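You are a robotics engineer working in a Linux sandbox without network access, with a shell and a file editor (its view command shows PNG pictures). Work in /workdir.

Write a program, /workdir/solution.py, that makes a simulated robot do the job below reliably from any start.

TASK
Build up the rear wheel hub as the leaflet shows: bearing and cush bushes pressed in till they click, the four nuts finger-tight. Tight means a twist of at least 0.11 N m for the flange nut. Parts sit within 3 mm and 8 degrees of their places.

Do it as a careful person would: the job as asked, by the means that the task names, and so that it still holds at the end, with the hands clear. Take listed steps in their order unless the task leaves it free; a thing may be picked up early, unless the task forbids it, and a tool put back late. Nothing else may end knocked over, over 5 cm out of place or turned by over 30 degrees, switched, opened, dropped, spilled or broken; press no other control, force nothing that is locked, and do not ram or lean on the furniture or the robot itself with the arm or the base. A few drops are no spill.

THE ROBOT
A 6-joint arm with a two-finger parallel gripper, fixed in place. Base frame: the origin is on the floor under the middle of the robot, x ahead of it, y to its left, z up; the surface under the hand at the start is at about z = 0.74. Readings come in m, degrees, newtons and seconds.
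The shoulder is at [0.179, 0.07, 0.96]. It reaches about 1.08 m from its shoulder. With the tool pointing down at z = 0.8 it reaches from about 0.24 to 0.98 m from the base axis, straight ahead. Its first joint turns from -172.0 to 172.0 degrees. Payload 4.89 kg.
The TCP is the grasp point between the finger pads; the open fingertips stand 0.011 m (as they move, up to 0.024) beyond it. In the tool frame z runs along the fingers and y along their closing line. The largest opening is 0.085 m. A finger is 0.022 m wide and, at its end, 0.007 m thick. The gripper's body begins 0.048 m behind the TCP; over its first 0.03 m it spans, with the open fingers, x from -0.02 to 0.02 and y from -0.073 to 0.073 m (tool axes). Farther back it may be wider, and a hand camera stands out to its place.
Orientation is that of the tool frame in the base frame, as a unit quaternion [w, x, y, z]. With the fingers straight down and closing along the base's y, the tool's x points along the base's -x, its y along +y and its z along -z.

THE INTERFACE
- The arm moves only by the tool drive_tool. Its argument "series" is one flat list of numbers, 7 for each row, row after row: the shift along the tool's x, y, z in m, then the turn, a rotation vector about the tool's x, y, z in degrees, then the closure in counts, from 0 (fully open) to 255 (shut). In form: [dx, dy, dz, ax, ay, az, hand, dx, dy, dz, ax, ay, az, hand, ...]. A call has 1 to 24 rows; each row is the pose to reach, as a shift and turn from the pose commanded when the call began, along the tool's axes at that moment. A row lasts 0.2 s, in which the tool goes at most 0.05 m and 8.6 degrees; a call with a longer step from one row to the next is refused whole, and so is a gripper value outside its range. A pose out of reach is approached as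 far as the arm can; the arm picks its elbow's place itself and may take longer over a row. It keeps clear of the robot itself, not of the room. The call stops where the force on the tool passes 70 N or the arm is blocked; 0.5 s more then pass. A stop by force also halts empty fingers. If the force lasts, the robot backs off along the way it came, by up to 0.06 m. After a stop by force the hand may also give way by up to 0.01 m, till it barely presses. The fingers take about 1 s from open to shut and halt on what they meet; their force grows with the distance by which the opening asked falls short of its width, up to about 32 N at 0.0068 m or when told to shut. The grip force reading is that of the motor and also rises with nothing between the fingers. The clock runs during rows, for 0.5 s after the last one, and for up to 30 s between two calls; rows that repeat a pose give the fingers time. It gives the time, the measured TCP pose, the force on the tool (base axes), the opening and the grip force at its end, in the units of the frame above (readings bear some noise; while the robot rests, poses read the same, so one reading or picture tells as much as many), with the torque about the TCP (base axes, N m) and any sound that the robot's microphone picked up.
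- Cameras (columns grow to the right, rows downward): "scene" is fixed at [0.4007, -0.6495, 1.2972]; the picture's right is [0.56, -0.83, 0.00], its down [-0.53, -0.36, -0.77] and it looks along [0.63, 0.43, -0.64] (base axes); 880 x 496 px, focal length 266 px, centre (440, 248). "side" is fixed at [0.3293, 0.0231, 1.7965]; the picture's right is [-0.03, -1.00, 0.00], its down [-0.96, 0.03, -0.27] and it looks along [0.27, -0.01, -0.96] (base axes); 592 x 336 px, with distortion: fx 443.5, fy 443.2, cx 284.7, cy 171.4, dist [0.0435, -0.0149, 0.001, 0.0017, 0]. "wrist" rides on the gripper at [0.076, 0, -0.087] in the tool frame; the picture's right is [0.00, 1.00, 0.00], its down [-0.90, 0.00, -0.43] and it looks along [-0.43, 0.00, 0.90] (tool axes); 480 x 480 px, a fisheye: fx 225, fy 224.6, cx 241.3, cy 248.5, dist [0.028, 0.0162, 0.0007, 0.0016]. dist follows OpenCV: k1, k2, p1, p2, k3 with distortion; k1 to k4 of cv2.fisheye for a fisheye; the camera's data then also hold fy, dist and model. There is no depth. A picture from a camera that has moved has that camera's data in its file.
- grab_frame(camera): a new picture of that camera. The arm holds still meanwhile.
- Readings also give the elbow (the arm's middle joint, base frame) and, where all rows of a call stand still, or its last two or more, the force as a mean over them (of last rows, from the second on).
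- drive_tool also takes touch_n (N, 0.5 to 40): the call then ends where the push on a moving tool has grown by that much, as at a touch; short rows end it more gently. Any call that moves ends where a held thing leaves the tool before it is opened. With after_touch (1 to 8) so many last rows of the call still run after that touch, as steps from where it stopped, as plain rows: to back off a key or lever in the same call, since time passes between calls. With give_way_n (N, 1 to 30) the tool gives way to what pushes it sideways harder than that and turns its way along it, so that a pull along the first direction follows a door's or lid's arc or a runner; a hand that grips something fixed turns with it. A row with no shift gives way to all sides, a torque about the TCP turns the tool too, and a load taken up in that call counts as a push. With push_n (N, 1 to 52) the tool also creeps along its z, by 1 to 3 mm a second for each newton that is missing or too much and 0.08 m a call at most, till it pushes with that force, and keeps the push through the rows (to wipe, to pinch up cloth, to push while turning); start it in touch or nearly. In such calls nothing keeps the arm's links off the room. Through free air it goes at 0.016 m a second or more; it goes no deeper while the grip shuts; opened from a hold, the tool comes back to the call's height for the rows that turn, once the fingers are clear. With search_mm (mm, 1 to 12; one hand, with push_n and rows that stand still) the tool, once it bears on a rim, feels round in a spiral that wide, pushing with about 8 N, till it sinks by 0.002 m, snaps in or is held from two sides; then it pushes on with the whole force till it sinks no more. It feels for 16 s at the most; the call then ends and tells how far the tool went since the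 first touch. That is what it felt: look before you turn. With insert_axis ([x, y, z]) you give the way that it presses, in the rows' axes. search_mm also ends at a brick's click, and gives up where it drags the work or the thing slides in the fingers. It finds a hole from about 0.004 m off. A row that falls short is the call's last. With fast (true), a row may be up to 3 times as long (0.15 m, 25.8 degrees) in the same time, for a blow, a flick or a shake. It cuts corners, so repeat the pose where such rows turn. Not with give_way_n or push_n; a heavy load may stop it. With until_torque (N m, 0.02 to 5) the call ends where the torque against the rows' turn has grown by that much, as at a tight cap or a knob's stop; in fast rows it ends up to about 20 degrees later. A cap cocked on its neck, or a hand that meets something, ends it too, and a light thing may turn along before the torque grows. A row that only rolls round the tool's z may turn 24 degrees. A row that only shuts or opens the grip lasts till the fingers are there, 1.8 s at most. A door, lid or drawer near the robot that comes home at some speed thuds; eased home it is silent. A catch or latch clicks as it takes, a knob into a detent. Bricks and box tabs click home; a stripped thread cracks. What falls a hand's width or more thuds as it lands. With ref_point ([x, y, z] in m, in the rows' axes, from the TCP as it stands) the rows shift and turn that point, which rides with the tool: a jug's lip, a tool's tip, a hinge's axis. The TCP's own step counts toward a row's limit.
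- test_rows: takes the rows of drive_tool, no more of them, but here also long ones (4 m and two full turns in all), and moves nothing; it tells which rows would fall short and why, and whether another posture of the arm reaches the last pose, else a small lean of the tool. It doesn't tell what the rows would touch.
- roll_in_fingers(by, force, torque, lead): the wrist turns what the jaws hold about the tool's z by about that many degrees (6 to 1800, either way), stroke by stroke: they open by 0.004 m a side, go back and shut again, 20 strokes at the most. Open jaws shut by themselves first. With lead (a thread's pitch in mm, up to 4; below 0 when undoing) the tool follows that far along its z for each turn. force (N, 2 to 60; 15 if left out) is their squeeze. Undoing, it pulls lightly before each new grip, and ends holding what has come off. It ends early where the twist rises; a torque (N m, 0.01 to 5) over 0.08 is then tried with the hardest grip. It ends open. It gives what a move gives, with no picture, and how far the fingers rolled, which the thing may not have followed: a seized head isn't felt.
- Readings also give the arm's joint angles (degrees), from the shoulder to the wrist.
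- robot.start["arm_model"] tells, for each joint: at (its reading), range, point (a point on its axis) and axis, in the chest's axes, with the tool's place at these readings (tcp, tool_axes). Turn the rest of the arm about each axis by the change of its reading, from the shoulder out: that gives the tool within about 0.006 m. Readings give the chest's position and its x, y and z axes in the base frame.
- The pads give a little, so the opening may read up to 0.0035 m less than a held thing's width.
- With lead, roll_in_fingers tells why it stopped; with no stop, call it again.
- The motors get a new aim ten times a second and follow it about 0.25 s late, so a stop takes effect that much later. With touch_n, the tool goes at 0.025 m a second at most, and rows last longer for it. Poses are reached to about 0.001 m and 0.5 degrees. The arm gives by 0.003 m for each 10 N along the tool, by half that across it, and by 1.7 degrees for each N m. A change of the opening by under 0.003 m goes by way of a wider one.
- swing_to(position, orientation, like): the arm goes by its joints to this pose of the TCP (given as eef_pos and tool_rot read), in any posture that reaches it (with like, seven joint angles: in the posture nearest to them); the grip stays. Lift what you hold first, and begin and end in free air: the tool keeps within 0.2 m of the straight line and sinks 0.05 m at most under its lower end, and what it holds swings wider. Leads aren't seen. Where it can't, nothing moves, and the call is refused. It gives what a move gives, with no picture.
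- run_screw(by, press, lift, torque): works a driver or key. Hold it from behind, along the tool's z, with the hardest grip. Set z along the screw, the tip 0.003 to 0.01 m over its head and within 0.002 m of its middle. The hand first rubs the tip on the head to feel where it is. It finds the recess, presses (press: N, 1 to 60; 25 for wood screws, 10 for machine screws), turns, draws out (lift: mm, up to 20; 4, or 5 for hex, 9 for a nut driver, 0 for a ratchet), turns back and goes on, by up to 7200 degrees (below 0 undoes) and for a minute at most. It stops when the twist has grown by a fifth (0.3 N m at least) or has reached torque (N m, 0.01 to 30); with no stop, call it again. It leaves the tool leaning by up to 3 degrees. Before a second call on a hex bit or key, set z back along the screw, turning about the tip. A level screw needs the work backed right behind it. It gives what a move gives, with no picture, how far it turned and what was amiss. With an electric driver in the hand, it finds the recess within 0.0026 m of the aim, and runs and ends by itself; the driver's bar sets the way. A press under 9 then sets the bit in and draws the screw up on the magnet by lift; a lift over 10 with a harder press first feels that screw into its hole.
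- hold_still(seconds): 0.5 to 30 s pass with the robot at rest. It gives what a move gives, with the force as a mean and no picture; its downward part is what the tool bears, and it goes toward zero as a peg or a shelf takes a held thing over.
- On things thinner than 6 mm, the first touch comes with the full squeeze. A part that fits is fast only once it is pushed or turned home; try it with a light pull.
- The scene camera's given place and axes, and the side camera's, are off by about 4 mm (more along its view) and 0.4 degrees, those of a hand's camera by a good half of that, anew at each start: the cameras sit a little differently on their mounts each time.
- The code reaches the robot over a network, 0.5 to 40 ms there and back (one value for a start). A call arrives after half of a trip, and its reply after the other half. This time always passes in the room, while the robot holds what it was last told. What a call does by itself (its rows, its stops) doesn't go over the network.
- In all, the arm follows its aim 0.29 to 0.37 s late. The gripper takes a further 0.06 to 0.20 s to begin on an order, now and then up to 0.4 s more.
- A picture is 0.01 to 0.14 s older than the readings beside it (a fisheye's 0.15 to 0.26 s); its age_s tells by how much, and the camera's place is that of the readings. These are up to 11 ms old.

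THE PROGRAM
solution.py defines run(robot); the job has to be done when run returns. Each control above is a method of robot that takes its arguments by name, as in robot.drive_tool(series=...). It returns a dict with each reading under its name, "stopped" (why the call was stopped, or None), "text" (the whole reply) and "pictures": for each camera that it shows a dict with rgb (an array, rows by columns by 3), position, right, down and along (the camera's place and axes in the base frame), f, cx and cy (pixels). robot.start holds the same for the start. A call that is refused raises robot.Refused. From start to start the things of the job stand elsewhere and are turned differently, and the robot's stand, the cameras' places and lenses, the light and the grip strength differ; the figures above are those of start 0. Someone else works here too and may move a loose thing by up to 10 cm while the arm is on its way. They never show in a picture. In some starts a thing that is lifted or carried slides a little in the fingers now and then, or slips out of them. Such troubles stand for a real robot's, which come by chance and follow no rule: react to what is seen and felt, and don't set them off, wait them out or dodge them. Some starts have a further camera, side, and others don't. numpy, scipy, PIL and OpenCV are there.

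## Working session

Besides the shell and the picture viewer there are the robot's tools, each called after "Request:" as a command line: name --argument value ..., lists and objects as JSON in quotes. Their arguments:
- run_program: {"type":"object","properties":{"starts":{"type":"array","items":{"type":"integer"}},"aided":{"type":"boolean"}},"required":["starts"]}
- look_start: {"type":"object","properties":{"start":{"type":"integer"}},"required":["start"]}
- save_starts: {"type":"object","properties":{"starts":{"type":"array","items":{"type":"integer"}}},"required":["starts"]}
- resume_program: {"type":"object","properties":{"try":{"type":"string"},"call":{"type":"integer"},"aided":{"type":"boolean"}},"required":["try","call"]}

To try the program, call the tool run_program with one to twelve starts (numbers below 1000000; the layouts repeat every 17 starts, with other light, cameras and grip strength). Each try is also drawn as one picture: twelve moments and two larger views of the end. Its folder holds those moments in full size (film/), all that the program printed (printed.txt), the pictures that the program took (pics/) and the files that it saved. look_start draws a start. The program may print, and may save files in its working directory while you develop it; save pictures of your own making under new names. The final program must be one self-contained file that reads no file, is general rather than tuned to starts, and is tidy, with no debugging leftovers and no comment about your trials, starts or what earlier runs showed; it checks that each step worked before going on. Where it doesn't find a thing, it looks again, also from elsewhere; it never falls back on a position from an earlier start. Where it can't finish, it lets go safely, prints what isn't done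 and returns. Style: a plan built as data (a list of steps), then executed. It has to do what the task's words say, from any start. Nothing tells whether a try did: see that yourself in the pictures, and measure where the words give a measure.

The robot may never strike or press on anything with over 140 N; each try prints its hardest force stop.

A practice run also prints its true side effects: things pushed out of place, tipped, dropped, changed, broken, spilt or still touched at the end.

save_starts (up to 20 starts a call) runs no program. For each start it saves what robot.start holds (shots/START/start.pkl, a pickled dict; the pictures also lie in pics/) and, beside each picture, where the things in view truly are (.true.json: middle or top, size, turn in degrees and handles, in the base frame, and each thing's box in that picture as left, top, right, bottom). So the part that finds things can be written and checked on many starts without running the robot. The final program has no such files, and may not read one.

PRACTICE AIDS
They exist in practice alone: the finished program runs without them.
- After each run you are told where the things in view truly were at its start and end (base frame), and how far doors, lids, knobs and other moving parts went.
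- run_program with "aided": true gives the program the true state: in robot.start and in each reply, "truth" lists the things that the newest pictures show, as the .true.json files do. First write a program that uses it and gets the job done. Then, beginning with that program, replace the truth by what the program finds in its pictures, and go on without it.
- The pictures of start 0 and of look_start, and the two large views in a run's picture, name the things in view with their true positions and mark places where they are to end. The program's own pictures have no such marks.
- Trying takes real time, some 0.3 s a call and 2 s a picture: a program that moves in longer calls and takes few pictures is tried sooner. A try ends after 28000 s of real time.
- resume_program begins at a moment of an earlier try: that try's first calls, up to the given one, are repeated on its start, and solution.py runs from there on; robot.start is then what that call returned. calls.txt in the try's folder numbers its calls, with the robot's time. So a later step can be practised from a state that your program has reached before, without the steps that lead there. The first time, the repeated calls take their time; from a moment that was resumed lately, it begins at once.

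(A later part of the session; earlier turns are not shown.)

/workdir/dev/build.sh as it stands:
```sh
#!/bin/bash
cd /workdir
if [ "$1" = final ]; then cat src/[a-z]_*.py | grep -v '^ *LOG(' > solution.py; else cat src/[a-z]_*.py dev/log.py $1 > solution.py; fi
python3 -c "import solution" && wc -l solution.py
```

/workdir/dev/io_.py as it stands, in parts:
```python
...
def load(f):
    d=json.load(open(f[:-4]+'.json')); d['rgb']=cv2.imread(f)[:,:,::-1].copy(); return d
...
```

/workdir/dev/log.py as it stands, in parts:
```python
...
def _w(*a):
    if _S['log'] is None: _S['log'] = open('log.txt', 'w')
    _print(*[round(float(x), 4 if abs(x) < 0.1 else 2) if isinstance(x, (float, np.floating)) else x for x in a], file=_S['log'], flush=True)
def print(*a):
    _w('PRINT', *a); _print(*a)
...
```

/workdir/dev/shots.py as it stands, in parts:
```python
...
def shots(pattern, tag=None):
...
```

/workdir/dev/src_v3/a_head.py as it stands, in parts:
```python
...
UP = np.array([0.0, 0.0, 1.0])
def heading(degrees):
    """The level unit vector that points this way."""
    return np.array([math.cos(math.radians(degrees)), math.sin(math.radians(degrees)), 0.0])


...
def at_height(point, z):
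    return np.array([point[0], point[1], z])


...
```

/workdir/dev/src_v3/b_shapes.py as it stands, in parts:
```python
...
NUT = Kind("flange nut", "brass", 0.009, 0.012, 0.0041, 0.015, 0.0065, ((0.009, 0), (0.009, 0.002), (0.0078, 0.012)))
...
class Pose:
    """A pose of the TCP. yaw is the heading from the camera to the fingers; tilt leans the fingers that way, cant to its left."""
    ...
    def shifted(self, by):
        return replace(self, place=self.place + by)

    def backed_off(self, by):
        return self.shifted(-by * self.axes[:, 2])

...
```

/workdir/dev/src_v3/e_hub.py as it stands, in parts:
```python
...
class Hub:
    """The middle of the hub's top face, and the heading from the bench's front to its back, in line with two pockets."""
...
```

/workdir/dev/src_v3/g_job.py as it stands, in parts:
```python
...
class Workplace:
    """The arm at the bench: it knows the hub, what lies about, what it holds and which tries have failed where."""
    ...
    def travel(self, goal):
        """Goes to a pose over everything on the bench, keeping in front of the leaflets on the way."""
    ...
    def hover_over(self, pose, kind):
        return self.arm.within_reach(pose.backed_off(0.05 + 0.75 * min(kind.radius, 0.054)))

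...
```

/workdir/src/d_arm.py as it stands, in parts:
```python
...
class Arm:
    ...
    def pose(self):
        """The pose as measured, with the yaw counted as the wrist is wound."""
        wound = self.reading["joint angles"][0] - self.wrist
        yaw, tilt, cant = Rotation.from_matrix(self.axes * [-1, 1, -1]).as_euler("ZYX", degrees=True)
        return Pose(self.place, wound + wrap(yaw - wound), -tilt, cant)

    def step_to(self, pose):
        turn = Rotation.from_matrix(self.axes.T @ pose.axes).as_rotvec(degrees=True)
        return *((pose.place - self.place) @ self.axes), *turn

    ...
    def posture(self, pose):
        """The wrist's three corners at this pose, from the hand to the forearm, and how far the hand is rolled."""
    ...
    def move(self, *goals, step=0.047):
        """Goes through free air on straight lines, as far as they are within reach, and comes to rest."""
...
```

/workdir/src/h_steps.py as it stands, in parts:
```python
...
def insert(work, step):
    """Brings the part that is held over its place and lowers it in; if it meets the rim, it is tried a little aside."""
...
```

```bash
cd /workdir; cat src/h_steps.py; cat dev/ed.py dev/shots.py dev/sum.py
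```

```text
# ---------------------------------------------------------------- fitting parts

TRIES, RUN_DOWN, FINGER_TIGHT = 8, 2130, 0.19


@dataclass(frozen=True)
class Fitting:
    """A part and its place: so far from the hub's axis, that way from the hub's turn; heights count from the hub's top."""
    name: str
    kind: Kind
    finish: Callable
    mouth: float      # where the part's foot meets what it goes into
    entered: float    # where the foot is safely in
    lowest: float     # how far the hand brings the foot down
    seated: float     # the part's top when it is home
    spread: float = 0.0
    way: float = 0.0
    tier: tuple = ()  # (radius, height) of what the hand must keep clear of afterwards

    def point(self, hub, height):
        return hub.top + self.spread * heading(hub.turn + self.way) + height * UP

    def carry_out(self, work):
        work.fetch(self.kind)
        insert(work, self)
        self.finish(work, self)
        work.tiers += [self.tier] * bool(self.tier)


@dataclass(frozen=True)
class Check:
    """A step that makes sure of earlier work."""
    name: str
    carry_out: Callable


def insert(work, step):
    """Brings the part that is held over its place and lowers it in; if it meets the rim, it is tried a little aside."""
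    arm, hub, held = work.arm, work.hub, work.held
    yaw = hub.turn - wrap(held.turn, 90) * held.kind.square
    force, pace = (2, 0.0005) if held.kind is NUT else (5, 0.0015)

    def foot_height():
        return (held.part_at(arm.pose).spot - hub.top)[2]

    work.travel(held.pose_for(step.point(hub, step.mouth + 0.012), yaw))
    for aside in (0, 0.0008, -0.0008):
        work.check_slide()
        LOG("inhand", work, step)
        arm.settle(held.pose_for(step.point(hub, step.mouth + 0.003) + aside * heading(yaw), yaw))
        for share in (1, 1, 1.6):
            arm.feel((step.lowest - foot_height()) * UP, share * force, pace)
            LOG("lowered", work, step, foot_height())
            work.check_hold()
            if foot_height() < step.entered:
                return
        arm.move(held.pose_for(step.point(hub, step.mouth + 0.012), yaw), step=0.005)
    raise Trouble("it does not go in")


def press(work, point, force, yaw=None):
    """Presses with shut fingers on something whose top should be at this point; returns how much higher it is."""
    arm = work.arm
    pose = Pose(point + fingertip(0) * UP, arm.pose.yaw if yaw is None else yaw)
    arm.set_opening(0)
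    arm.move(Pose(at_height(pose.place, max(arm.place[2], pose.place[2] + 0.02)), pose.yaw))
    arm.grip(0)
    arm.feel(pose.place - arm.place - 0.012 * UP, force, 0.002)
    excess = arm.place[2] - pose.place[2]
    arm.move(pose.shifted(0.035 * UP))
    LOG("top", work, force, excess)
    return excess


def press_home(work, point, forces, clicked=lambda: True):
    """Lets the part go and presses it, harder each time, till its top is at this point."""
    work.let_go()
    for force in forces:
        excess = press(work, point, force)
        if excess < -0.0015:
            raise Trouble("it is not at its place")
        if excess < 0.0012 and clicked():
            return
    raise Stuck("it does not go home")


def drop_in(work, step):
    press_home(work, step.point(work.hub, step.seated), (4, 12, 25))


def lay_on(work, step):
    """For a part with an open middle, which is felt on its face, on either side."""
    side = 0.033 * heading(work.arm.pose.yaw + 90)
    press_home(work, step.point(work.hub, step.seated) + side, (4, 12, 25))
    if abs(press(work, step.point(work.hub, step.seated) - side, 4)) > 0.0015:
        raise Stuck("it does not lie flat")


def press_in(work, step):
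    arm = work.arm
    enough = min(arm.clicks, work.catches) + 1
    press_home(work, step.point(work.hub, step.seated), (12, 25, 38), lambda: arm.clicks >= enough)
    work.catches += 1


def roll(arm, by, pace=23.9, **options):
    """Rolls the hand, by at most the pace in each row; returns how far it got."""
    before, angles = arm.wrist, np.linspace(0, by, int(abs(by) / pace) + 2)[1:]
    arm.drive([(0, 0, 0, 0, 0, angle) for angle in angles], **options)
    return arm.wrist - before


def regrip(arm, top, opening):
    """Lets go of the nut whose top is at this point, rolls back, and takes it by its flats with the hand's axis on its own."""
    to_flats = 30 * (arm.opening > 0.0138)
    arm.grip(0.024)
    roll(arm, -to_flats - 60 * ((arm.wrist - to_flats + 165) // 60))
    aim = goal = Pose(top + (fingertip(NUT.width) - NUT.depth) * UP, arm.pose.yaw)
    for _ in range(3):
        arm.settle(aim)
        LOG("centre", None, np.round(1000 * (arm.place - goal.place), 1))
        if np.abs(goal.place - arm.place)[:2].max() < 0.00055:
            break
        aim = aim.shifted(0.7 * (goal.place - arm.place))
    arm.grip(opening)
    if arm.opening < 0.012:
        raise Trouble("it has come off its stud")


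def run_down(arm, home):
    """Spins the nut most of the way down, in a light grip that yields; tells whether it ran freely so far."""
    left = RUN_DOWN
    for _ in range(10):
        regrip(arm, home + THREAD_PITCH * (left + 50) / 360 * UP, 0.0115)
        left -= roll(arm, min(left, 160 - arm.wrist), 13.6, give_way_n=1, until_torque=0.3)
        LOG("spun", None, left, arm.reading["contact_force"], arm.reading["torque"], arm.opening)
        if left < 60 or arm.twist > FINGER_TIGHT:
            break
    return left < 60


def tighten(arm, home):
    """Turns the nut on in small steps till the twist is enough; tells whether it is."""
    for count in range(40):
        if not count or arm.wrist > 155:
            regrip(arm, home, 0)
            arm.drive([np.zeros(6)] * 4, give_way_n=1)
        by = roll(arm, min(np.clip((FINGER_TIGHT + 0.01 - arm.twist) / 0.011, 3, 15), 160 - arm.wrist), until_torque=0.3)
        LOG("twist", None, by, arm.reading["contact_force"], arm.twist, arm.opening, "STOP" * (arm.twist >= FINGER_TIGHT))
        if arm.twist >= FINGER_TIGHT:
            return True
    return False


def screw_on(work, step):
    arm, home = work.arm, step.point(work.hub, step.seated)
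    work.held = None
    ran_freely, tight = run_down(arm, home), tighten(arm, home)
    arm.grip(0.024)
    arm.move(arm.pose.backed_off(0.035))
    if not tight:
        raise Stuck("it does not get tight")
    if not ran_freely and press(work, home, 2) > 0.001:
        raise Stuck("it has jammed on its stud")


def reseat_bushes(work):
    """Work on the carrier can unlatch a bush: presses over each till all have clicked and none lets go any more."""
    arm, hub = work.arm, work.hub
    for force in (10, 10, 15, 22, 30):
        if arm.clicks >= work.catches and not arm.popped:
            return
        arm.popped = False
        for way in (180, 270, 0, 90):
            point, yaw = hub.top + 0.033 * heading(hub.turn + way) + 0.016 * UP, hub.turn + 90 * (way % 180 == 0)
            arm.set_opening(0)
            arm.move(Pose(at_height(arm.place, point[2] + 0.06), arm.pose.yaw), Pose(point + 0.06 * UP, yaw))
            press(work, point, force, yaw)
    if arm.clicks < work.catches:
        print("Not sure: a cush bush was heard to let go, and not to click again.")


PLAN = [
    Fitting("distance tube", TUBE, drop_in, -0.012, -0.02, -0.029, -0.012),
    Fitting("bearing", BEARING, press_in, 0, -0.0035, -0.005, 0),
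    *[Fitting(f"cush bush {count + 1}", BUSH, press_in, 0, -0.006, -0.0105, 0.002, POCKET_RING, 90 * count) for count in range(4)],
    Fitting("sprocket carrier", CARRIER, drop_in, 0.002, -0.014, -0.02, 0.022, tier=(0.056, 0.116)),
    Fitting("sprocket", SPROCKET, lay_on, 0.0255, 0.024, 0.017, 0.016, tier=(0.075, 0.106)),
    *[Fitting(f"flange nut {count + 1}", NUT, screw_on, 0.0255, 0.0245, 0.02, 0.028, STUD_RING, way, (0.056, 0.118))
      for count, way in enumerate((45, 225, 135, 315))],
    Check("bushes home under the nuts", reseat_bushes),
    Fitting("axle collar", COLLAR, drop_in, 0.0215, 0.016, 0.011, 0.034),
    Check("bushes home at the end", reseat_bushes),
]


def persist(work, step):
    for _ in range(TRIES):
        try:
            return step.carry_out(work)
        except Trouble as trouble:
            print(f"{step.name}: {trouble}")
            LOG("trouble", work)
            work.recover()
    raise Stuck("too many tries have failed")


def run(robot):
    work = Workplace(robot)
    LOG("begin", work)
    left = list(PLAN)
    try:
        work.hub = measure_hub(work.arm, find_hub(work.arm))
        while left:
            persist(work, left[0])
            left.pop(0)
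    except (Trouble, Stuck) as trouble:
        print(f"Stopped at {left[0].name}: {trouble}. Not done: {', '.join(step.name for step in left)}.")
    if work.hub:
        work.travel(Pose(work.hub.spot(-0.1, 0, 0.25), work.hub.turn))
    LOG("end", work)
def sub(p,a,b):
    p='/workdir/src/'+p if '/' not in p else p
    s=open(p).read(); assert s.count(a)==1,(p,a[:60],s.count(a)); open(p,'w').write(s.replace(a,b))
def cut(p,a,b,new):
    p='/workdir/src/'+p if '/' not in p else p
    s=open(p).read(); i=s.index(a); j=s.index(b,i) if b else len(s); open(p,'w').write(s[:i]+new+s[j:])
import pickle, glob, cv2, numpy as np, math
def shots(pattern, tag=None):
    out=[]
    for f in sorted(glob.glob(f'/workdir/runs/{pattern}/shots.pkl')):
        with open(f,'rb') as h:
            while True:
                try: s=pickle.load(h)
                except EOFError: break
                s['run']=f.split('/')[-2]
                if tag is None or s['tag']==tag: out.append(s)
    return out
def sview(L,s): return L.View(s['pic'],L.Pose(s['place'],s['yaw'],s['tilt'],s.get('cant',0)),s['opening'],s['mount'])
def crop(v,p,half=50,zoom=3,text='',draw=()):
    c=v.project(p); M=np.array([[zoom,0,zoom*(half-c[0])],[0,zoom,zoom*(half-c[1])]],float)
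    im=cv2.warpAffine(v.image.clip(0,255).astype(np.uint8),M,(int(2*half*zoom),)*2,flags=cv2.INTER_CUBIC)
    for pts in draw:
        q=(v.project(pts)-c+half)*zoom
        cv2.polylines(im,[cv2.convexHull((q*8).astype(np.int32))],True,(255,0,255),1,cv2.LINE_AA,3)
    cv2.putText(im,text,(3,12),0,0.4,(255,255,0),1)
    return im
def sheet(ims,cols,f='/workdir/v/a.png'):
    ims=list(ims)
    while len(ims)%cols: ims.append(ims[0]*0)
    cv2.imwrite(f,np.vstack([np.hstack(ims[i:i+cols]) for i in range(0,len(ims),cols)])[:,:,::-1])
import glob,sys,re
for d in sorted(glob.glob('/workdir/runs/%s*'%sys.argv[1]),key=lambda d:int(d.split('start')[1])):
    try: L=open(d+'/log.txt').read().splitlines()
    except OSError: print(d,'no log'); continue
    n=int(d.split('start')[1]); tw=[l.split()[-3] for l in L if l.rstrip().endswith('STOP')]
    print('==',n,'layout',n%17,'pops',sum(l.count('pop') for l in L if 'heard' in l),'twists',*tw,'|',L[-1][:150])
    for i,l in enumerate(L):
        if re.search(r'PRINT|DROP|drag|stop:|thud|crack| trouble .*\(',l): print('    ',i+1,l[:210])
```

```bash
cd /workdir; python3 dev/sum.py 037 | cut -c1-230; ls runs/037_start108; ls dev
```

```text
== 77 layout 9 pops 2 twists 0.22 0.25 0.23 0.2 |  1076 #568 end clicks 5 []
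     80 PRINT flange nut 1: the hand cannot get at the flange nut
     85 PRINT flange nut 1: the hand cannot get at the flange nut
     93 PRINT flange nut 1: the flange nut has slid in the fingers
== 100 layout 15 pops 8 twists 0.32 0.33 0.24 0.21 |  1497 #850 end clicks 5 [('llar', [0.426, -0.383, 0.75], 90)]
     46 PRINT cush bush 4: the fingers missed the cush bush
     79 PRINT flange nut 1: the flange nut has slid in the fingers
     117 PRINT flange nut 2: the flange nut has slid in the fingers
     123 PRINT flange nut 2: the flange nut has slid in the fingers
     199       DROP flange nut offsets [95.0, 325.4] height 189.8
     200       stop: stopped in row 7: the held thing left the tool; the commanded pose is now the measured one at 881.5 [856.2, -353.4, 929.8]
     201 PRINT flange nut 4: the arm was stopped: stopped in row 7: the held thing left the tool; the commanded pose is now the measured one
     203 PRINT the flange nut has slipped out of the fingers
     245 PRINT axle collar: the axle collar has slipped out of the fingers
     246  1118 #596 trouble clicks 5 [('llar', [0.629, -0.66, 0.75], 90)]
     270 PRINT axle collar: it does not go in
     271  1230 #651 trouble clicks 5 [('llar', [0.562, -0.517, 0.872], 90)]
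     290 PRINT axle collar: it does not go in
     291  1272 #683 trouble clicks 5 [('llar', [0.561, -0.519, 0.871], 90)]
     310 PRINT axle collar: it does not go in
     311  1314 #715 trouble clicks 5 [('llar', [0.562, -0.517, 0.871], 90)]
     330 PRINT axle collar: it does not go in
     331  1356 #747 trouble clicks 5 [('llar', [0.56, -0.517, 0.871], 90)]
     350 PRINT axle collar: it does not go in
     351  1398 #779 trouble clicks 5 [('llar', [0.561, -0.518, 0.87], 90)]
     370 PRINT axle collar: it does not go in
     371  1441 #811 trouble clicks 5 [('llar', [0.562, -0.518, 0.871], 90)]
     390 PRINT axle collar: it does not go in
     391  1484 #843 trouble clicks 5 [('llar', [0.56, -0.517, 0.871], 90)]
     392 PRINT Stopped at axle collar: too many tries have failed. Not done: axle collar, bushes home at the end.
== 101 layout 16 pops 6 twists 0.23 0.25 0.23 |  1130 #556 end clicks 5 [('llar', [0.559, 0.271, 0.75], 0), (' nut', [0.542, 0.541, 0.746], 0)]
     23       heard thud at 162.2
     24       DROP cush bush offsets [62.4, -59.9] height 190.8
     25       stop: stopped in row 10: the held thing left the tool; the commanded pose is now the measured on at 162.2 [567.5, 454.3, 930.7]
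     26 PRINT cush bush 1: the arm was stopped: stopped in row 10: the held thing left the tool; the commanded pose is now the measured one
     28 PRINT the cush bush has slipped out of the fingers
     186 PRINT flange nut 4: no flange nut is to be seen
     191 PRINT flange nut 4: the flange nut is not where it was seen
     196 PRINT flange nut 4: the axle collar is not where it was seen
     201 PRINT flange nut 4: the flange nut is not where it was seen
     205 PRINT flange nut 4: no flange nut is to be seen
     210 PRINT flange nut 4: the axle collar is not where it was seen
     215 PRINT flange nut 4: the flange nut is not where it was seen
     220 PRINT flange nut 4: the axle collar is not where it was seen
     222 PRINT Stopped at flange nut 4: too many tries have failed. Not done: flange nut 4, bushes home under the nuts, axle collar, bushes home at the end.
== 102 layout 0 pops 0 twists 0.21 0.21 0.23 0.27 |   889 #509 end clicks 5 []
     8 PRINT distance tube: the distance tube has slid in the fingers
     47 PRINT cush bush 3: the cush bush has slid in the fingers
== 103 layout 1 pops 11 twists 0.21 0.2 0.23 0.21 |  1212 #650 end clicks 5 []
     72       DROP sprocket offsets [-124.5, 263.4] height 64.4
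     73       stop: stopped in row 2: the held thing left the tool; the commanded pose is now the measured one at 303.1 [586.2, -242.0, 804.4]
     74 PRINT sprocket: the arm was stopped: stopped in row 2: the held thing left the tool; the commanded pose is now the measured one
     76 PRINT the sprocket has slipped out of the fingers
     82       DROP sprocket offsets [-125.2, 263.7] height 64.2
     83       stop: stopped in row 2: the held thing left the tool; the commanded pose is now the measured one at 353.0 [585.9, -241.3, 804.2]
     84 PRINT sprocket: the arm was stopped: stopped in row 2: the held thing left the tool; the commanded pose is now the measured one
     86 PRINT the sprocket has slipped out of the fingers
     203 PRINT flange nut 4: it does not go in
     248       heard thud at 1032.6
     249       DROP axle collar offsets [-1.7, 2.0] height 191.5
     250       stop: stopped in row 12: the held thing left the tool; the commanded pose is now the measured on at 1032.6 [488.1, -513.6, 931.5]
     251 PRINT axle collar: the arm was stopped: stopped in row 12: the held thing left the tool; the commanded pose is now the measured one
     252  1033 #573 trouble clicks 5 [('llar', [0.412, -0.587, 0.75], 90)]
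     253 PRINT the axle collar has slipped out of the fingers
     257 PRINT axle collar: the axle collar is not where it was seen
     258  1080 #591 trouble clicks 5 [('llar', [0.412, -0.587, 0.75], 90)]
     263       heard thud at 1141.0
     264       DROP axle collar offsets [-17.9, -164.5] height 190.6
     265       stop: stopped in row 16: the held thing left the tool; the commanded pose is now the measured on at 1141.0 [358.9, -619.8, 930.6]
     266 PRINT axle collar: the arm was stopped: stopped in row 16: the held thing left the tool; the commanded pose is now the measured one
     268 PRINT the axle collar has slipped out of the fingers
== 104 layout 2 pops 0 twists |   579 #300 end clicks 5 [('cket', [0.708, 0.207, 0.757], 0), ('llar', [0.749, -0.154, 0.75], 0), (' nut', [0.908, 0.079, 0.746], 0), (' nut', [0.868, 
     48       heard thud at 241.3
     49       DROP cush bush offsets [-0.3, -142.5] height 189.8
     50       stop: stopped in row 12: the held thing left the tool; the commanded pose is now the measured on at 241.3 [809.4, -162.7, 929.8]
     51 PRINT cush bush 4: the arm was stopped: stopped in row 12: the held thing left the tool; the commanded pose is now the measured one
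     53 PRINT the cush bush has slipped out of the fingers
     67       DROP sprocket carrier offsets [1.2, 1.4] height 183.5
     68       stop: stopped in row 12: the held thing left the tool; the commanded pose is now the measured on at 323.9 [811.1, -18.8, 923.5]
     69 PRINT sprocket carrier: the arm was stopped: stopped in row 12: the held thing left the tool; the commanded pose is now the measured one
     71 PRINT the sprocket carrier has slipped out of the fingers
     74 PRINT sprocket carrier: no sprocket carrier is to be seen
     78 PRINT sprocket carrier: no sprocket carrier is to be seen
     82 PRINT sprocket carrier: no sprocket carrier is to be seen
     86 PRINT sprocket carrier: no sprocket carrier is to be seen
     90 PRINT sprocket carrier: no sprocket carrier is to be seen
     94 PRINT sprocket carrier: no sprocket carrier is to be seen
     98 PRINT sprocket carrier: no sprocket carrier is to be seen
     100 PRINT Stopped at sprocket carrier: too many tries have failed. Not done: sprocket carrier, sprocket, flange nut 1, flange nut 2, flange nut 3, flange nut 4, bushes home under the nuts, axle collar, bushes home 
== 105 layout 3 pops 1 twists 0.24 0.2 0.23 0.21 |  1002 #544 end clicks 5 []
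     128       heard thud at 587.9
     129       DROP flange nut offsets [-31.1, 29.5] height 191.2
     130       stop: stopped in row 11: the held thing left the tool; the commanded pose is now the measured on at 587.9 [522.3, -437.5, 931.1]
     131 PRINT flange nut 3: the arm was stopped: stopped in row 11: the held thing left the tool; the commanded pose is now the measured one
     133 PRINT the flange nut has slipped out of the fingers
     139       heard thud at 637.7
     140       DROP flange nut offsets [-127.0, 12.8] height 190.2
     141       stop: stopped in row 11: the held thing left the tool; the commanded pose is now the measured on at 637.7 [442.7, -381.5, 930.1]
     142 PRINT flange nut 3: the arm was stopped: stopped in row 11: the held thing left the tool; the commanded pose is now the measured one
     144 PRINT the flange nut has slipped out of the fingers
== 106 layout 4 pops 9 twists 0.2 0.19 0.22 0.22 |   996 #539 end clicks 5 []
     8 PRINT distance tube: the distance tube has slid in the fingers
     137 PRINT flange nut 3: the fingers missed the flange nut
== 107 layout 5 pops 10 twists 0.22 0.21 0.27 0.23 |  1220 #625 end clicks 5 []
     68 PRINT flange nut 1: the fingers missed the flange nut
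     107 PRINT flange nut 2: the arm was stopped: it fell short
     112 PRINT flange nut 2: the arm was stopped: it fell short
     117 PRINT flange nut 2: the arm was stopped: it fell short
     122 PRINT flange nut 2: the arm was stopped: it fell short
== 108 layout 6 pops 1 twists 0.21 0.23 0.19 0.23 |  1421 #712 end clicks 5 [('llar', [0.319, -0.413, 0.75], 90)]
     54       heard thud at 261.4
     55       DROP sprocket carrier offsets [96.5, -225.1] height 183.9
     56       stop: stopped in row 5: the held thing left the tool; the commanded pose is now the measured one at 261.4 [362.3, -778.6, 924.0]
     57 PRINT sprocket carrier: the arm was stopped: stopped in row 5: the held thing left the tool; the commanded pose is now the measured one
     58   261 #163 trouble clicks 5 [('rier', [0.425, -0.75, 0.764], 4)]
     59 PRINT the sprocket carrier has slipped out of the fingers
     81       heard thud at 388.8
     82       DROP flange nut offsets [41.0, -104.3] height 189.4
     83       stop: stopped in row 9: the held thing left the tool; the commanded pose is now the measured one at 388.8 [408.3, -653.9, 929.5]
     84 PRINT flange nut 1: the arm was stopped: stopped in row 9: the held thing left the tool; the commanded pose is now the measured one
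     86 PRINT the flange nut has slipped out of the fingers
     213 PRINT axle collar: the axle collar has slipped out of the fingers
     214  1017 #543 trouble clicks 5 [('llar', [0.337, -0.396, 0.75], 90)]
     218 PRINT axle collar: the fingers missed the axle collar
     219  1079 #566 trouble clicks 5 [('llar', [0.339, -0.399, 0.75], 90)]
     225       DROP axle collar offsets [-154.1, 22.7] height 188.9
     226       stop: stopped in row 7: the held thing left the tool; the commanded pose is now the measured one at 1143.3 [359.8, -426.2, 929.0]
     227 PRINT axle collar: the arm was stopped: stopped in row 7: the held thing left the tool; the commanded pose is now the measured one
     228  1143 #590 trouble clicks 5 [('llar', [0.334, -0.405, 0.75], 90)]
     229 PRINT the axle collar has slipped out of the fingers
     250 PRINT axle collar: it does not go in
     251  1234 #634 trouble clicks 5 [('llar', [0.452, -0.55, 0.871], 90)]
     253 PRINT axle collar: the fingers missed the axle collar
     254  1252 #647 trouble clicks 5 [('llar', [0.321, -0.411, 0.75], 90)]
     258 PRINT axle collar: the arm was stopped: it fell short
     259  1300 #665 trouble clicks 5 [('llar', [0.321, -0.411, 0.75], 90)]
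     263 PRINT axle collar: the arm was stopped: it fell short
     264  1353 #684 trouble clicks 5 [('llar', [0.321, -0.411, 0.75], 90)]
     268 PRINT axle collar: the fingers missed the axle collar
     269  1417 #710 trouble clicks 5 [('llar', [0.319, -0.413, 0.75], 90)]
     270 PRINT Stopped at axle collar: too many tries have failed. Not done: axle collar, bushes home at the end.
== 109 layout 7 pops 10 twists 0.21 0.23 0.2 0.21 |  1022 #560 end clicks 5 []
     62 PRINT sprocket: the sprocket has slid in the fingers
     64       DROP sprocket offsets [-140.9, 49.1] height 196.5
     65       stop: stopped in row 7: the held thing left the tool; the commanded pose is now the measured one at 300.1 [387.5, -417.4, 936.3]
     66 PRINT the arm was stopped: stopped in row 7: the held thing left the tool; the commanded pose is now the measured one
     67 PRINT the sprocket has slipped out of the fingers
     74       DROP sprocket offsets [-45.1, 45.8] height 191.5
     75       stop: stopped in row 10: the held thing left the tool; the commanded pose is now the measured on at 356.0 [452.9, -487.5, 931.3]
     76 PRINT sprocket: the arm was stopped: stopped in row 10: the held thing left the tool; the commanded pose is now the measured one
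     77   356 #211 trouble clicks 4 [('cket', [0.353, -0.466, 0.775], 26)]
     78 PRINT the sprocket has slipped out of the fingers
== 110 layout 8 pops 4 twists 0.22 0.26 0.19 0.2 |   938 #505 end clicks 5 []
calls.txt
film
film.png
log.txt
pics
printed.txt
shots.pkl
solution.py
base.py
base2.py
build.sh
collect.py
ds.py
ed.py
fix0.npy
fix0b.npy
io_.py
log.py
m1.py
m2.py
res.py
sheet.py
shots.py
src_v1
src_v2
src_v3
sum.py
t1.py
t10.py
t11.py
t12.py
t13.py
t14.py
t15.py
t16.py
t17.py
t18.py
t19.py
t2.py
t20.py
t21.py
t22.py
t23.py
t3.py
t4.py
t5.py
t6.py
t7.py
t8.py
t9.py
vis0.py
x.py
x1.py
x2.py
x_res.py
```

View /workdir/start0/pics/000_side.png

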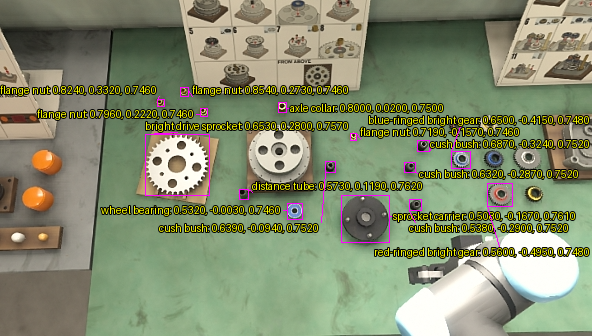

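```bash
cd /workdir; sed -n 100,128p runs/037_start107/log.txt | cut -c1-220; cat dev/x2.py; grep -n "" runs/037_start107/calls.txt | sed -n 318,335p | cut -c1-260
```

```text
      heard snap at 495.8
       twist 13.7 [0.8, -0.2, -0.2] 0.0 0.0128 
       twist 15.0 [0.0, -0.5, 2.0] 0.04 0.0128 
       twist 14.5 [-1.0, 0.2, 2.5] -0.01 0.0128 
       twist 14.7 [-0.1, -1.2, 0.3] 0.04 0.0128 
       twist 14.6 [2.2, -3.0, 0.1] 0.22 0.0128 STOP
  513 #293 inspect flange nut -> flange nut 0.96 yaw/tilt -223 -38 0 at [ 0.4495 -0.4169] turn 0.0 0 | true flange nut [0.5, 0.1] -40.0 0
PRINT flange nut 2: the arm was stopped: it fell short
  519 #295 trouble clicks 4 []
       sprocket 0.21
  546 #311 survey hub [ 0.5592 -0.4453  0.828 ] -44.96 llar  nut  nut ring ring  nut
  565 #313 inspect flange nut -> flange nut 0.88 yaw/tilt -223 -55 0 at [ 0.4495 -0.4172] turn 0.0 0 | true flange nut [0.5, -0.2] -40.0 0
PRINT flange nut 2: the arm was stopped: it fell short
  569 #314 trouble clicks 4 []
       sprocket 0.23
  596 #330 survey hub [ 0.5592 -0.4453  0.828 ] -44.96 llar  nut  nut ring ring  nut llar  nut
  618 #332 inspect flange nut -> flange nut 0.85 yaw/tilt -222 -55 1 at [ 0.4495 -0.417 ] turn 0.0 0 | true flange nut [0.5, 0.0] -40.0 0
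PRINT flange nut 2: the arm was stopped: it fell short
  622 #333 trouble clicks 4 []
       sprocket 0.23
  649 #349 survey hub [ 0.5592 -0.4453  0.828 ] -44.96 llar  nut  nut ring ring llar  nut  nut
  671 #351 inspect flange nut -> flange nut 0.96 yaw/tilt -223 -55 0 at [ 0.4496 -0.4168] turn 0.0 0 | true flange nut [0.6, 0.2] -40.0 0
PRINT flange nut 2: the arm was stopped: it fell short
  675 #352 trouble clicks 4 []
       sprocket 0.21
  701 #368 survey hub [ 0.5592 -0.4453  0.828 ] -44.96 llar  nut  nut ring ring  nut
  726 #370 inspect flange nut -> flange nut 0.81 yaw/tilt -223 -55 0 at [ 0.449  -0.4166] turn 0.0 0 | true flange nut [-0.0, 0.4] -40.0 0
  743 #376 took flange nut opening 0.0149 foot [7.8, 0.0, 23.8] 45.0 off [0.2, -0.4, 0.3] yaw/tilt -38.86 45
  757 #383 inspect flange nut -> flange nut 1.0 yaw/tilt -40 0 0 at [ 0.4266 -0.3109] turn 0.0 0 | true flange nut [0.6, 0.1] -37.0 0

_c2 = Arm.call
def _verbose(self, control, **k):
    r = _c2(self, control, **k)
    t = self.reading['text']
    if 'short' in t or 'reach' in t: _w('TEXT', control, t[:900], 'pose', self.pose)
    return r
Arm.call = _verbose
_m2 = Arm.move
def _move(self, *goals, **k):
    try: _m2(self, *goals, **k)
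    except Trouble:
        _w('GOALS', goals, 'AT', self.pose, self.reading['joint angles'], self.posture(self.pose)[1], self.posture(goals[-1])[1], self.reading['text'][:900]); raise Stuck('test')
Arm.move = _move
318:318 577.3 s grab_frame
319:319 580.4 s drive_tool
320:320 580.4 s grab_frame
321:321 582.9 s drive_tool
322:322 582.9 s grab_frame
323:323 586.0 s drive_tool
324:324 586.0 s grab_frame
325:325 589.1 s drive_tool
326:326 589.1 s grab_frame
327:327 591.6 s drive_tool
328:328 591.6 s grab_frame
329:329 595.7 s drive_tool
330:330 595.7 s grab_frame
331:331 617.8 s drive_tool
332:332 617.8 s grab_frame
333:333 622.4 s drive_tool
334:334 622.4 s grab_frame
335:335 627.5 s drive_tool
```

```bash
cd /workdir; sed -n 208,270p runs/037_start108/log.txt | grep -v "lowered\|inhand\|slide" | cut -c1-220; sed -n 243,272p runs/037_start100/log.txt | grep -v "lowered\|inhand\|slide" | cut -c1-220; python3 - <<'E'
import pickle
s=pickle.load(open('/workdir/shots/0/start.pkl','rb')) if __import__('os').path.exists('/workdir/shots/0/start.pkl') else None
if s: print(s['arm_model'])
E
```

```text
  996 #530 bore -0.0002 true [0.1, 0.1, 0.1] tilt 0
  996 #530 took axle collar opening 0.0198 foot [-6.6, -0.0, 25.1] 0.0 off [0.4, -0.3, 0.0] yaw/tilt -163.12 0
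 1009 #537 inspect axle collar -> axle collar 1.0 yaw/tilt -52 0 0 at [ 0.3169 -0.4151] turn 0.0 0 | true axle collar [0.9, 0.9] -5.0 0
 1016 #542 bore -0.0002 true [0.2, 0.4, 0.1] tilt 0
 1016 #542 took axle collar opening 0.0191 foot [0.2, 0.0, 25.3] 0.0 off [0.0, -0.4, 0.2] yaw/tilt -48.64 0
PRINT axle collar: the axle collar has slipped out of the fingers
 1017 #543 trouble clicks 5 [('llar', [0.337, -0.396, 0.75], 90)]
       sprocket 0.32
 1038 #558 survey hub [ 0.4529 -0.5511  0.8281] -44.92 llar_ ring ring
 1070 #560 inspect axle collar -> axle collar 0.95 yaw/tilt -135 0 0 at [ 0.3374 -0.395 ] turn 0.0 0 | true axle collar [0.4, 1.0] -46.0 90
PRINT axle collar: the fingers missed the axle collar
 1079 #566 trouble clicks 5 [('llar', [0.339, -0.399, 0.75], 90)]
       sprocket 0.25
 1102 #581 survey hub [ 0.4529 -0.5511  0.8281] -44.92 llar ring ring llar_
 1134 #583 inspect axle collar -> axle collar 0.78 yaw/tilt -46 0 0 at [ 0.3383 -0.3975] turn 0.0 0 | true axle collar [-0.7, 1.5] -44.0 90
 1140 #588 bore 0.0 true [-1.6, -0.3, 0.1] tilt 90
 1140 #588 took axle collar opening 0.02 foot [0.5, 0.0, 25.1] 0.0 off [0.2, -0.4, 0.0] yaw/tilt -45.6 0
      DROP axle collar offsets [-154.1, 22.7] height 188.9
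      stop: stopped in row 7: the held thing left the tool; the commanded pose is now the measured one at 1143.3 [359.8, -426.2, 929.0]
PRINT axle collar: the arm was stopped: stopped in row 7: the held thing left the tool; the commanded pose is now the measured one
 1143 #590 trouble clicks 5 [('llar', [0.334, -0.405, 0.75], 90)]
PRINT the axle collar has slipped out of the fingers
       sprocket 0.3
 1167 #606 survey hub [ 0.4529 -0.5511  0.8281] -44.92 llar_ ring ring
 1201 #609 inspect axle collar -> axle collar 0.95 yaw/tilt 49 0 0 at [ 0.3351 -0.4056] turn 0.0 0 | true axle collar [1.1, -0.6] -42.0 90
 1206 #614 bore -0.0035 true [0.4, -0.5, 0.1] tilt 90
 1206 #614 took axle collar opening 0.0185 foot [0.2, -0.0, 25.0] 0.0 off [-0.2, 0.3, -0.1] yaw/tilt 49.56 0
PRINT axle collar: it does not go in
 1234 #634 trouble clicks 5 [('llar', [0.452, -0.55, 0.871], 90)]
 1243 #641 inspect axle collar -> axle collar 0.83 yaw/tilt -52 0 0 at [ 0.3146 -0.4162] turn 0.0 0 | true axle collar [-0.4, 0.8] -142.0 90
PRINT axle collar: the fingers missed the axle collar
 1252 #647 trouble clicks 5 [('llar', [0.321, -0.411, 0.75], 90)]
       sprocket 0.28
 1274 #662 survey hub [ 0.4529 -0.5511  0.8281] -44.92 llar_ ring ring
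 1296 #664 inspect axle collar -> axle collar 1.0 yaw/tilt -230 0 0 at [ 0.321  -0.4112] turn 131.32 90 | true axle collar [0.0, -0.2] -139.0 90
PRINT axle collar: the arm was stopped: it fell short
 1300 #665 trouble clicks 5 [('llar', [0.321, -0.411, 0.75], 90)]
       sprocket 0.22
 1326 #681 survey hub [ 0.4529 -0.5511  0.8281] -44.92 llar_ ring ring  nut  nut
 1350 #683 inspect axle collar -> axle collar 1.0 yaw/tilt -229 0 0 at [ 0.321  -0.4108] turn 131.6 90 | true axle collar [0.0, 0.2] -139.0 90
PRINT axle collar: the arm was stopped: it fell short
 1353 #684 trouble clicks 5 [('llar', [0.321, -0.411, 0.75], 90)]
       sprocket 0.29
 1379 #700 survey hub [ 0.4529 -0.5511  0.8281] -44.92 llar_ ring ring
 1400 #702 inspect axle collar -> axle collar 0.89 yaw/tilt -228 0 0 at [ 0.3213 -0.4112] turn 0.0 0 | true axle collar [0.3, -0.2] -139.0 90
PRINT axle collar: the fingers missed the axle collar
 1417 #710 trouble clicks 5 [('llar', [0.319, -0.413, 0.75], 90)]
PRINT Stopped at axle collar: too many tries have failed. Not done: axle collar, bushes home at the end.
 1117 #595 bore 0.0002 true [0.6, -0.2, -0.0] tilt 0
 1117 #595 took axle collar opening 0.0191 foot [-0.1, -0.0, 24.7] 0.0 off [-0.3, 0.2, -0.4] yaw/tilt -9.19 0
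PRINT axle collar: the axle collar has slipped out of the fingers
 1118 #596 trouble clicks 5 [('llar', [0.629, -0.66, 0.75], 90)]
       sprocket 0.21
 1140 #611 survey hub [ 0.5587 -0.5159  0.828 ] -45.08 ring ring  nut_ bush llar_
 1174 #613 inspect axle collar -> axle collar 1.0 yaw/tilt -121 1 15 at [ 0.6292 -0.6595] turn 0.0 0 | true axle collar [0.2, 0.5] 172.0 90
 1186 #620 bore 0.0 true [-1.4, -0.2, -0.0] tilt 90
 1186 #620 took axle collar opening 0.0202 foot [-6.0, 0.0, 25.6] 0.0 off [-0.4, -0.7, 0.5] yaw/tilt -26.35 0
 1197 #626 inspect axle collar -> axle collar 0.64 yaw/tilt -42 0 0 at [ 0.4225 -0.3777] turn 0.0 0 | true axle collar [-1.5, 2.3] 137.0 90
 1204 #631 bore 0.0 true [-3.5, -0.3, -0.0] tilt 90
 1204 #631 took axle collar opening 0.02 foot [-0.2, 0.0, 26.3] 0.0 off [-0.8, -0.4, 1.2] yaw/tilt -45.79 0
PRINT axle collar: it does not go in
 1230 #651 trouble clicks 5 [('llar', [0.562, -0.517, 0.872], 90)]
 1240 #658 inspect axle collar -> axle collar 0.78 yaw/tilt -42 0 0 at [ 0.4245 -0.3815] turn 0.0 0 | true axle collar [-2.5, 2.5] 137.0 90
{'at': [-59.35, -15.0, 0.0, 120.93, 105.93, 90.0, -59.35], 'range': [[-170.0, 170.0], [-95.0, 112.0], [0.0, 0.0], [2.0, 164.0], [-66.0, 273.0], [-170.0, 170.0], [-175.0, 175.0]], 'point': [[0.06, 0.0, 0.0], [0.1787, 0.0704, 0.0], [0.1787, 0.0704, 0.0], [0.0099, 0.0982, 0.4105], [0.2021, -0.2261, 0.3029], [0.3114, -0.1613, 0.3029], [0.3624, -0.2474, 0.2029]], 'axis': [[0.0, 0.0, 1.0], [0.8603, 0.5098, 0.0], [0.0, 0.0, 0.0], [0.8603, 0.5098, 0.0], [-0.8603, -0.5098, 0.0], [-0.5098, 0.8603, 0.0], [0.0, 0.0, -1.0]], 'slides': [False, False, False, False, False, False, False], 'tcp': [0.3624, -0.2474, 0.0609], 'tool_axes': [[-1.0, 0.0001, 0.0], [0.0001, 1.0, 0.0], [0.0, 0.0, -1.0]]}
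```

```bash
cd /workdir; cat > dev/x.py <<'E'

def run(robot):
    work = Workplace(robot); arm = work.arm
    work.hub = Hub(np.array([0.5592, -0.4453, 0.828]), -44.96)
    arm.move(Pose(at_height(arm.place, 1.05), arm.pose.yaw))
    def go(p):
        try: work.travel(p); _w('OK', p.angles, arm.reading['joint angles'], arm.posture(arm.pose)[1])
        except Trouble as t: _w('FAIL', p.angles, t, arm.pose, arm.reading['joint angles'], arm.posture(arm.pose)[1], arm.reading['text'][:700])
    nut = np.array([0.4495, -0.417, 0.77])
    for a, b in (((-223, -55), (-39, 45)), ((-223, -38), (-47, 45)), ((-223, -55), (-31, 45))):
        go(work.hover_over(Pose(nut, *a), NUT)); go(work.hover_over(Pose(nut, *b), NUT))
    col = np.array([0.321, -0.411, 0.78])
    for b in ((-229, -48), (-229, 42), (-49, 42), (-49, -48), (131, 42)):
        go(work.hover_over(Pose(col, -229, 0), NUT)); go(work.hover_over(Pose(col, *b), NUT))
E
dev/build.sh dev/x.py
```

```text
1429 solution.py
```

Request:
run_program --starts '[107]'

```text
start 107: the program ran to its end; ended at 117 s after 30 calls; force stops 0; side effects: none; picture: runs/039_start107/film.png
truly, at the start (base frame, m): distance tube middle [0.523, -0.625, 0.762], turned -41.0 degrees; sprocket carrier middle [0.363, -0.562, 0.761], turned -38.0 degrees; bright drive sprocket middle [0.723, -0.327, 0.757], turned -132.0 degrees; axle collar middle [0.189, -0.639, 0.75], turned -82.0 degrees; wheel bearing middle [0.376, -0.708, 0.746], turned 55.0 degrees; cush bush middle [0.41, -0.379, 0.752], turned -94.0 degrees; cush bush middle [0.581, -0.283, 0.752], turned 121.0 degrees; cush bush middle [0.324, -0.295, 0.752], turned 110.0 degrees; cush bush middle [0.284, -0.637, 0.752], turned -81.0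 degrees; flange nut middle [0.698, -0.492, 0.746], turned 126.0 degrees; flange nut middle [0.461, -0.315, 0.746], turned 37.0 degrees; flange nut middle [0.453, -0.504, 0.746], turned 46.0 degrees; flange nut middle [0.449, -0.417, 0.746], turned -40.0 degrees; red-ringed bright gear middle [0.117, -0.746, 0.748], turned -135.0 degrees; yellow-ringed dark gear middle [0.06, -0.803, 0.748], turned -135.0 degrees; blue-ringed dark gear middle [0.18, -0.81, 0.748], turned -135.0 degrees
truly, at the end (base frame, m): distance tube middle [0.523, -0.625, 0.762], turned -41.0 degrees; sprocket carrier middle [0.363, -0.562, 0.761], turned -38.0 degrees; bright drive sprocket middle [0.723, -0.327, 0.757], turned -132.0 degrees; axle collar middle [0.189, -0.639, 0.75], turned -82.0 degrees; wheel bearing middle [0.376, -0.708, 0.746], turned 55.0 degrees; cush bush middle [0.41, -0.379, 0.752], turned -94.0 degrees; cush bush middle [0.581, -0.283, 0.752], turned 121.0 degrees; cush bush middle [0.324, -0.295, 0.752], turned 110.0 degrees; cush bush middle [0.284, -0.637, 0.752], turned -81.0 degrees; flange nut middle [0.698, -0.492, 0.746], turned 126.0 degrees; flange nut middle [0.461, -0.315, 0.746], turned 37.0 degrees; flange nut middle [0.453, -0.504, 0.746], turned 46.0 degrees; flange nut middle [0.408, -0.454, 0.746], turned -45.0 degrees; blue-ringed bright gear middle [0.237, -0.753, 0.748], turned -135.0 degrees; red-ringed dark gear middle [0.301, -0.817, 0.748], turned -135.0 degrees; red-ringed bright gear middle [0.117, -0.746, 0.748], turned -135.0 degrees
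```

```bash
cd /workdir; cat runs/039*/log.txt | cut -c1-1100
```

```text
OK [-223.  -55.    0.] [-74.3, 46.2, 0.0, 144.3, 241.5, 64.9, 160.9] -161.04
OK [-39.  45.   0.] [-72.5, 34.6, 0.0, 142.7, 217.1, 67.1, -25.1] 25.03
OK [-223.  -38.    0.] [-69.3, 29.0, 0.0, 140.4, 204.3, 74.1, 158.8] -158.95
OK [-47.  45.   0.] [-68.7, 36.3, 0.0, 142.8, 222.3, 74.9, -15.6] 15.48
OK [-223.  -55.    0.] [-74.1, 45.9, 0.0, 144.6, 241.2, 65.1, 160.8] -160.95
OK [-31.  45.   0.] [-76.5, 33.9, 0.0, 141.5, 210.6, 60.1, -35.7] 35.59
OK [-229.    0.    0.] [-73.7, 14.4, 0.0, 124.2, 138.5, 90.1, 155.5] -155.59
OK [-229.  -48.    0.] [-93.8, 37.0, 0.0, 157.3, 232.3, 58.5, 146.3] -146.56
OK [-229.    0.    0.] [-73.7, 14.7, 0.0, 123.9, 138.6, 89.9, 155.2] -155.32
OK [-229.   42.    0.] [-66.0, 39.5, 0.0, 84.2, 83.2, 101.4, 167.0] -167.04
OK [-229.    0.    0.] [-74.0, 14.5, 0.0, 123.8, 138.0, 90.1, 155.1] -155.17
OK [-49.  42.   0.] [-90.9, 27.4, 0.0, 155.6, 216.8, 63.4, -33.7] 33.33
OK [-229.    0.    0.] [-73.8, 13.8, 0.0, 123.9, 137.7, 90.0, 155.3] -155.35
OK [-49. -48.   0.] [-66.2, 44.3, 0.0, 78.5, 75.8, 102.5, -11.2] 11.22
OK [-229.    0.    0.] [-73.3, 14.3, 0.0, 123.6, 137.7, 90.1, 155.6] -155.73
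FAIL [131.  42.   0.] the arm was stopped: it fell short Pose(place=array([ 0.3444, -0.4371,  0.9299]), yaw=np.float64(100.71930631634841), tilt=np.float64(38.379796282235), cant=np.float64(0.5688329271793624)) [-73.3, 29.4, 0.0, 82.9, 74.1, 86.9, -175.3] 175.27 clock: 117.4
eef_pos: [0.3444, -0.4371, 0.9299]
tool_rot: [-0.206, 0.728, -0.601, -0.256]
contact_force: [0.2, 0.0, -0.9]
torque: [-0.01, 0.07, -0.03]
opening: 0.0852
grasp_force: 0.0
joint angles: [-73.3, 29.4, 0.0, 82.9, 74.1, 86.9, -175.3]
elbow: [0.1255, -0.1994, 1.3288]
out of reach, approached as far as the arm can: row 3 (row 3: joint 6 at its end (1 is at the shoulder); short by 0.001 m and 7.0 degrees)
joints allow a turn about the tool's z of: [350.0, 0.0]
chest position: [-0.0, -0.0, 0.9602]
chest axes: [[1.0, 0.0, 0.0], [0.0, 1.0, 0.0], [0.0, 0.0, 1.0]]
```

```bash
cd /workdir; python3 - <<'E'
import sys; sys.path.insert(0,'dev')
from shots import *
for r in ('037_start107','037_start108'):
    S=shots(r)
    for a,s in zip(S,S[1:]):
        if s['tag']=='trouble': print(r,round(s['clock']),a['tag'],a['place'].round(3),round(a['yaw']),round(a['tilt']),'->',s['place'].round(3),round(s['yaw']),round(s['tilt']),round(s['cant']))
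E
```

```text
037_start107 325 inspect [ 0.46  -0.313  0.83 ] -46 0 -> [ 0.463 -0.317  0.825] -46 0 0
037_start107 519 inspect [ 0.417 -0.388  0.813] -223 -38 -> [ 0.405 -0.377  0.808] -222 -55 1
037_start107 569 inspect [ 0.404 -0.372  0.808] -223 -55 -> [ 0.404 -0.372  0.808] -223 -55 0
037_start107 622 inspect [ 0.403 -0.376  0.808] -222 -55 -> [ 0.403 -0.376  0.807] -222 -55 0
037_start107 675 inspect [ 0.409 -0.371  0.809] -223 -55 -> [ 0.409 -0.372  0.809] -223 -55 0
037_start108 261 bore [ 0.362 -0.779  0.791] -51 0 -> [ 0.362 -0.779  0.924] -51 0 0
037_start108 389 inspect [ 0.554 -0.643  0.826] -86 8 -> [ 0.408 -0.654  0.93 ] -75 8 0
037_start108 1017 bore [ 0.317 -0.416  0.775] -49 0 -> [ 0.318 -0.416  0.806] -49 0 0
037_start108 1079 inspect [ 0.336 -0.397  0.83 ] -135 0 -> [ 0.337 -0.393  0.825] -133 0 0
037_start108 1143 bore [ 0.338 -0.398  0.775] -46 0 -> [ 0.36  -0.426  0.929] -46 0 0
037_start108 1234 inhand [ 0.453 -0.551  0.897] -45 0 -> [ 0.453 -0.55   0.896] -45 0 0
037_start108 1252 inspect [ 0.318 -0.415  0.809] -52 0 -> [ 0.315 -0.414  0.824] -49 0 0
037_start108 1300 inspect [ 0.321 -0.411  0.832] -230 0 -> [ 0.281 -0.366  0.93 ] -228 -48 0
037_start108 1353 inspect [ 0.322 -0.412  0.832] -229 0 -> [ 0.282 -0.367  0.927] -228 -48 0
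037_start108 1417 inspect [ 0.321 -0.412  0.831] -228 0 -> [ 0.322 -0.411  0.832] 8 0 0
```

```bash
cd /workdir; cat > dev/x.py <<'E'

def run(robot):
    work = Workplace(robot); arm = work.arm
    work.hub = Hub(np.array([0.5592, -0.4453, 0.828]), -44.96)
    arm.move(Pose(at_height(arm.place, 1.05), arm.pose.yaw))
    def go(p, f=work.travel):
        try: f(p); _w('OK', p.angles, arm.place, arm.reading['joint angles'])
        except Trouble as t: _w('FAIL', p.angles, t, arm.pose, arm.reading['joint angles'], [l for l in arm.reading['text'].splitlines() if 'row' in l])
    p = Pose(np.array([0.404, -0.372, 0.808]), -223, -55)
    go(p); go(p.backed_off(-0.03), arm.move); go(p.shifted(0.1 * UP), arm.move)
    go(Pose(np.array([0.322, -0.412, 0.832]), -229, 0))
    p = Pose(np.array([0.281, -0.366, 0.81]), -228, -48)
    go(p); go(p.backed_off(-0.03), arm.move); go(p.shifted(0.1 * UP), arm.move)
    r = robot.test_rows(series=[float(x) for x in (*arm.step_to(p.shifted(-0.1 * heading(-50))), 0)])
    _w({k: v for k, v in r.items() if k != 'pictures'})
E
dev/build.sh dev/x.py
```

```text
1430 solution.py
```

Request:
run_program --starts '[107]'

```text
start 107: the program ran to its end; ended at 21 s after 10 calls; force stops 0; side effects: none; picture: runs/040_start107/film.png
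truly, at the start (base frame, m): distance tube middle [0.523, -0.625, 0.762], turned -41.0 degrees; sprocket carrier middle [0.363, -0.562, 0.761], turned -38.0 degrees; bright drive sprocket middle [0.723, -0.327, 0.757], turned -132.0 degrees; axle collar middle [0.189, -0.639, 0.75], turned -82.0 degrees; wheel bearing middle [0.376, -0.708, 0.746], turned 55.0 degrees; cush bush middle [0.41, -0.379, 0.752], turned -94.0 degrees; cush bush middle [0.581, -0.283, 0.752], turned 121.0 degrees; cush bush middle [0.324, -0.295, 0.752], turned 110.0 degrees; cush bush middle [0.284, -0.637, 0.752], turned -81.0 degrees; flange nut middle [0.698, -0.492, 0.746], turned 126.0 degrees; flange nut middle [0.461, -0.315, 0.746], turned 37.0 degrees; flange nut middle [0.453, -0.504, 0.746], turned 46.0 degrees; flange nut middle [0.449, -0.417, 0.746], turned -40.0 degrees; red-ringed bright gear middle [0.117, -0.746, 0.748], turned -135.0 degrees; yellow-ringed dark gear middle [0.06, -0.803, 0.748], turned -135.0 degrees; blue-ringed dark gear middle [0.18, -0.81, 0.748], turned -135.0 degrees
truly, at the end (base frame, m): distance tube middle [0.523, -0.625, 0.762], turned -41.0 degrees; sprocket carrier middle [0.363, -0.562, 0.761], turned -38.0 degrees; bright drive sprocket middle [0.723, -0.327, 0.757], turned -132.0 degrees; axle collar middle [0.189, -0.639, 0.75], turned -82.0 degrees; wheel bearing middle [0.376, -0.708, 0.746], turned 55.0 degrees; cush bush middle [0.41, -0.379, 0.752], turned -94.0 degrees; cush bush middle [0.581, -0.283, 0.752], turned 121.0 degrees; cush bush middle [0.324, -0.295, 0.752], turned 110.0 degrees; cush bush middle [0.284, -0.637, 0.752], turned -81.0 degrees; flange nut middle [0.698, -0.492, 0.746], turned 126.0 degrees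; flange nut middle [0.461, -0.315, 0.746], turned 37.0 degrees; flange nut middle [0.453, -0.504, 0.746], turned 46.0 degrees; flange nut middle [0.449, -0.417, 0.746], turned -40.0 degrees; blue-ringed bright gear middle [0.237, -0.753, 0.748], turned -135.0 degrees
```

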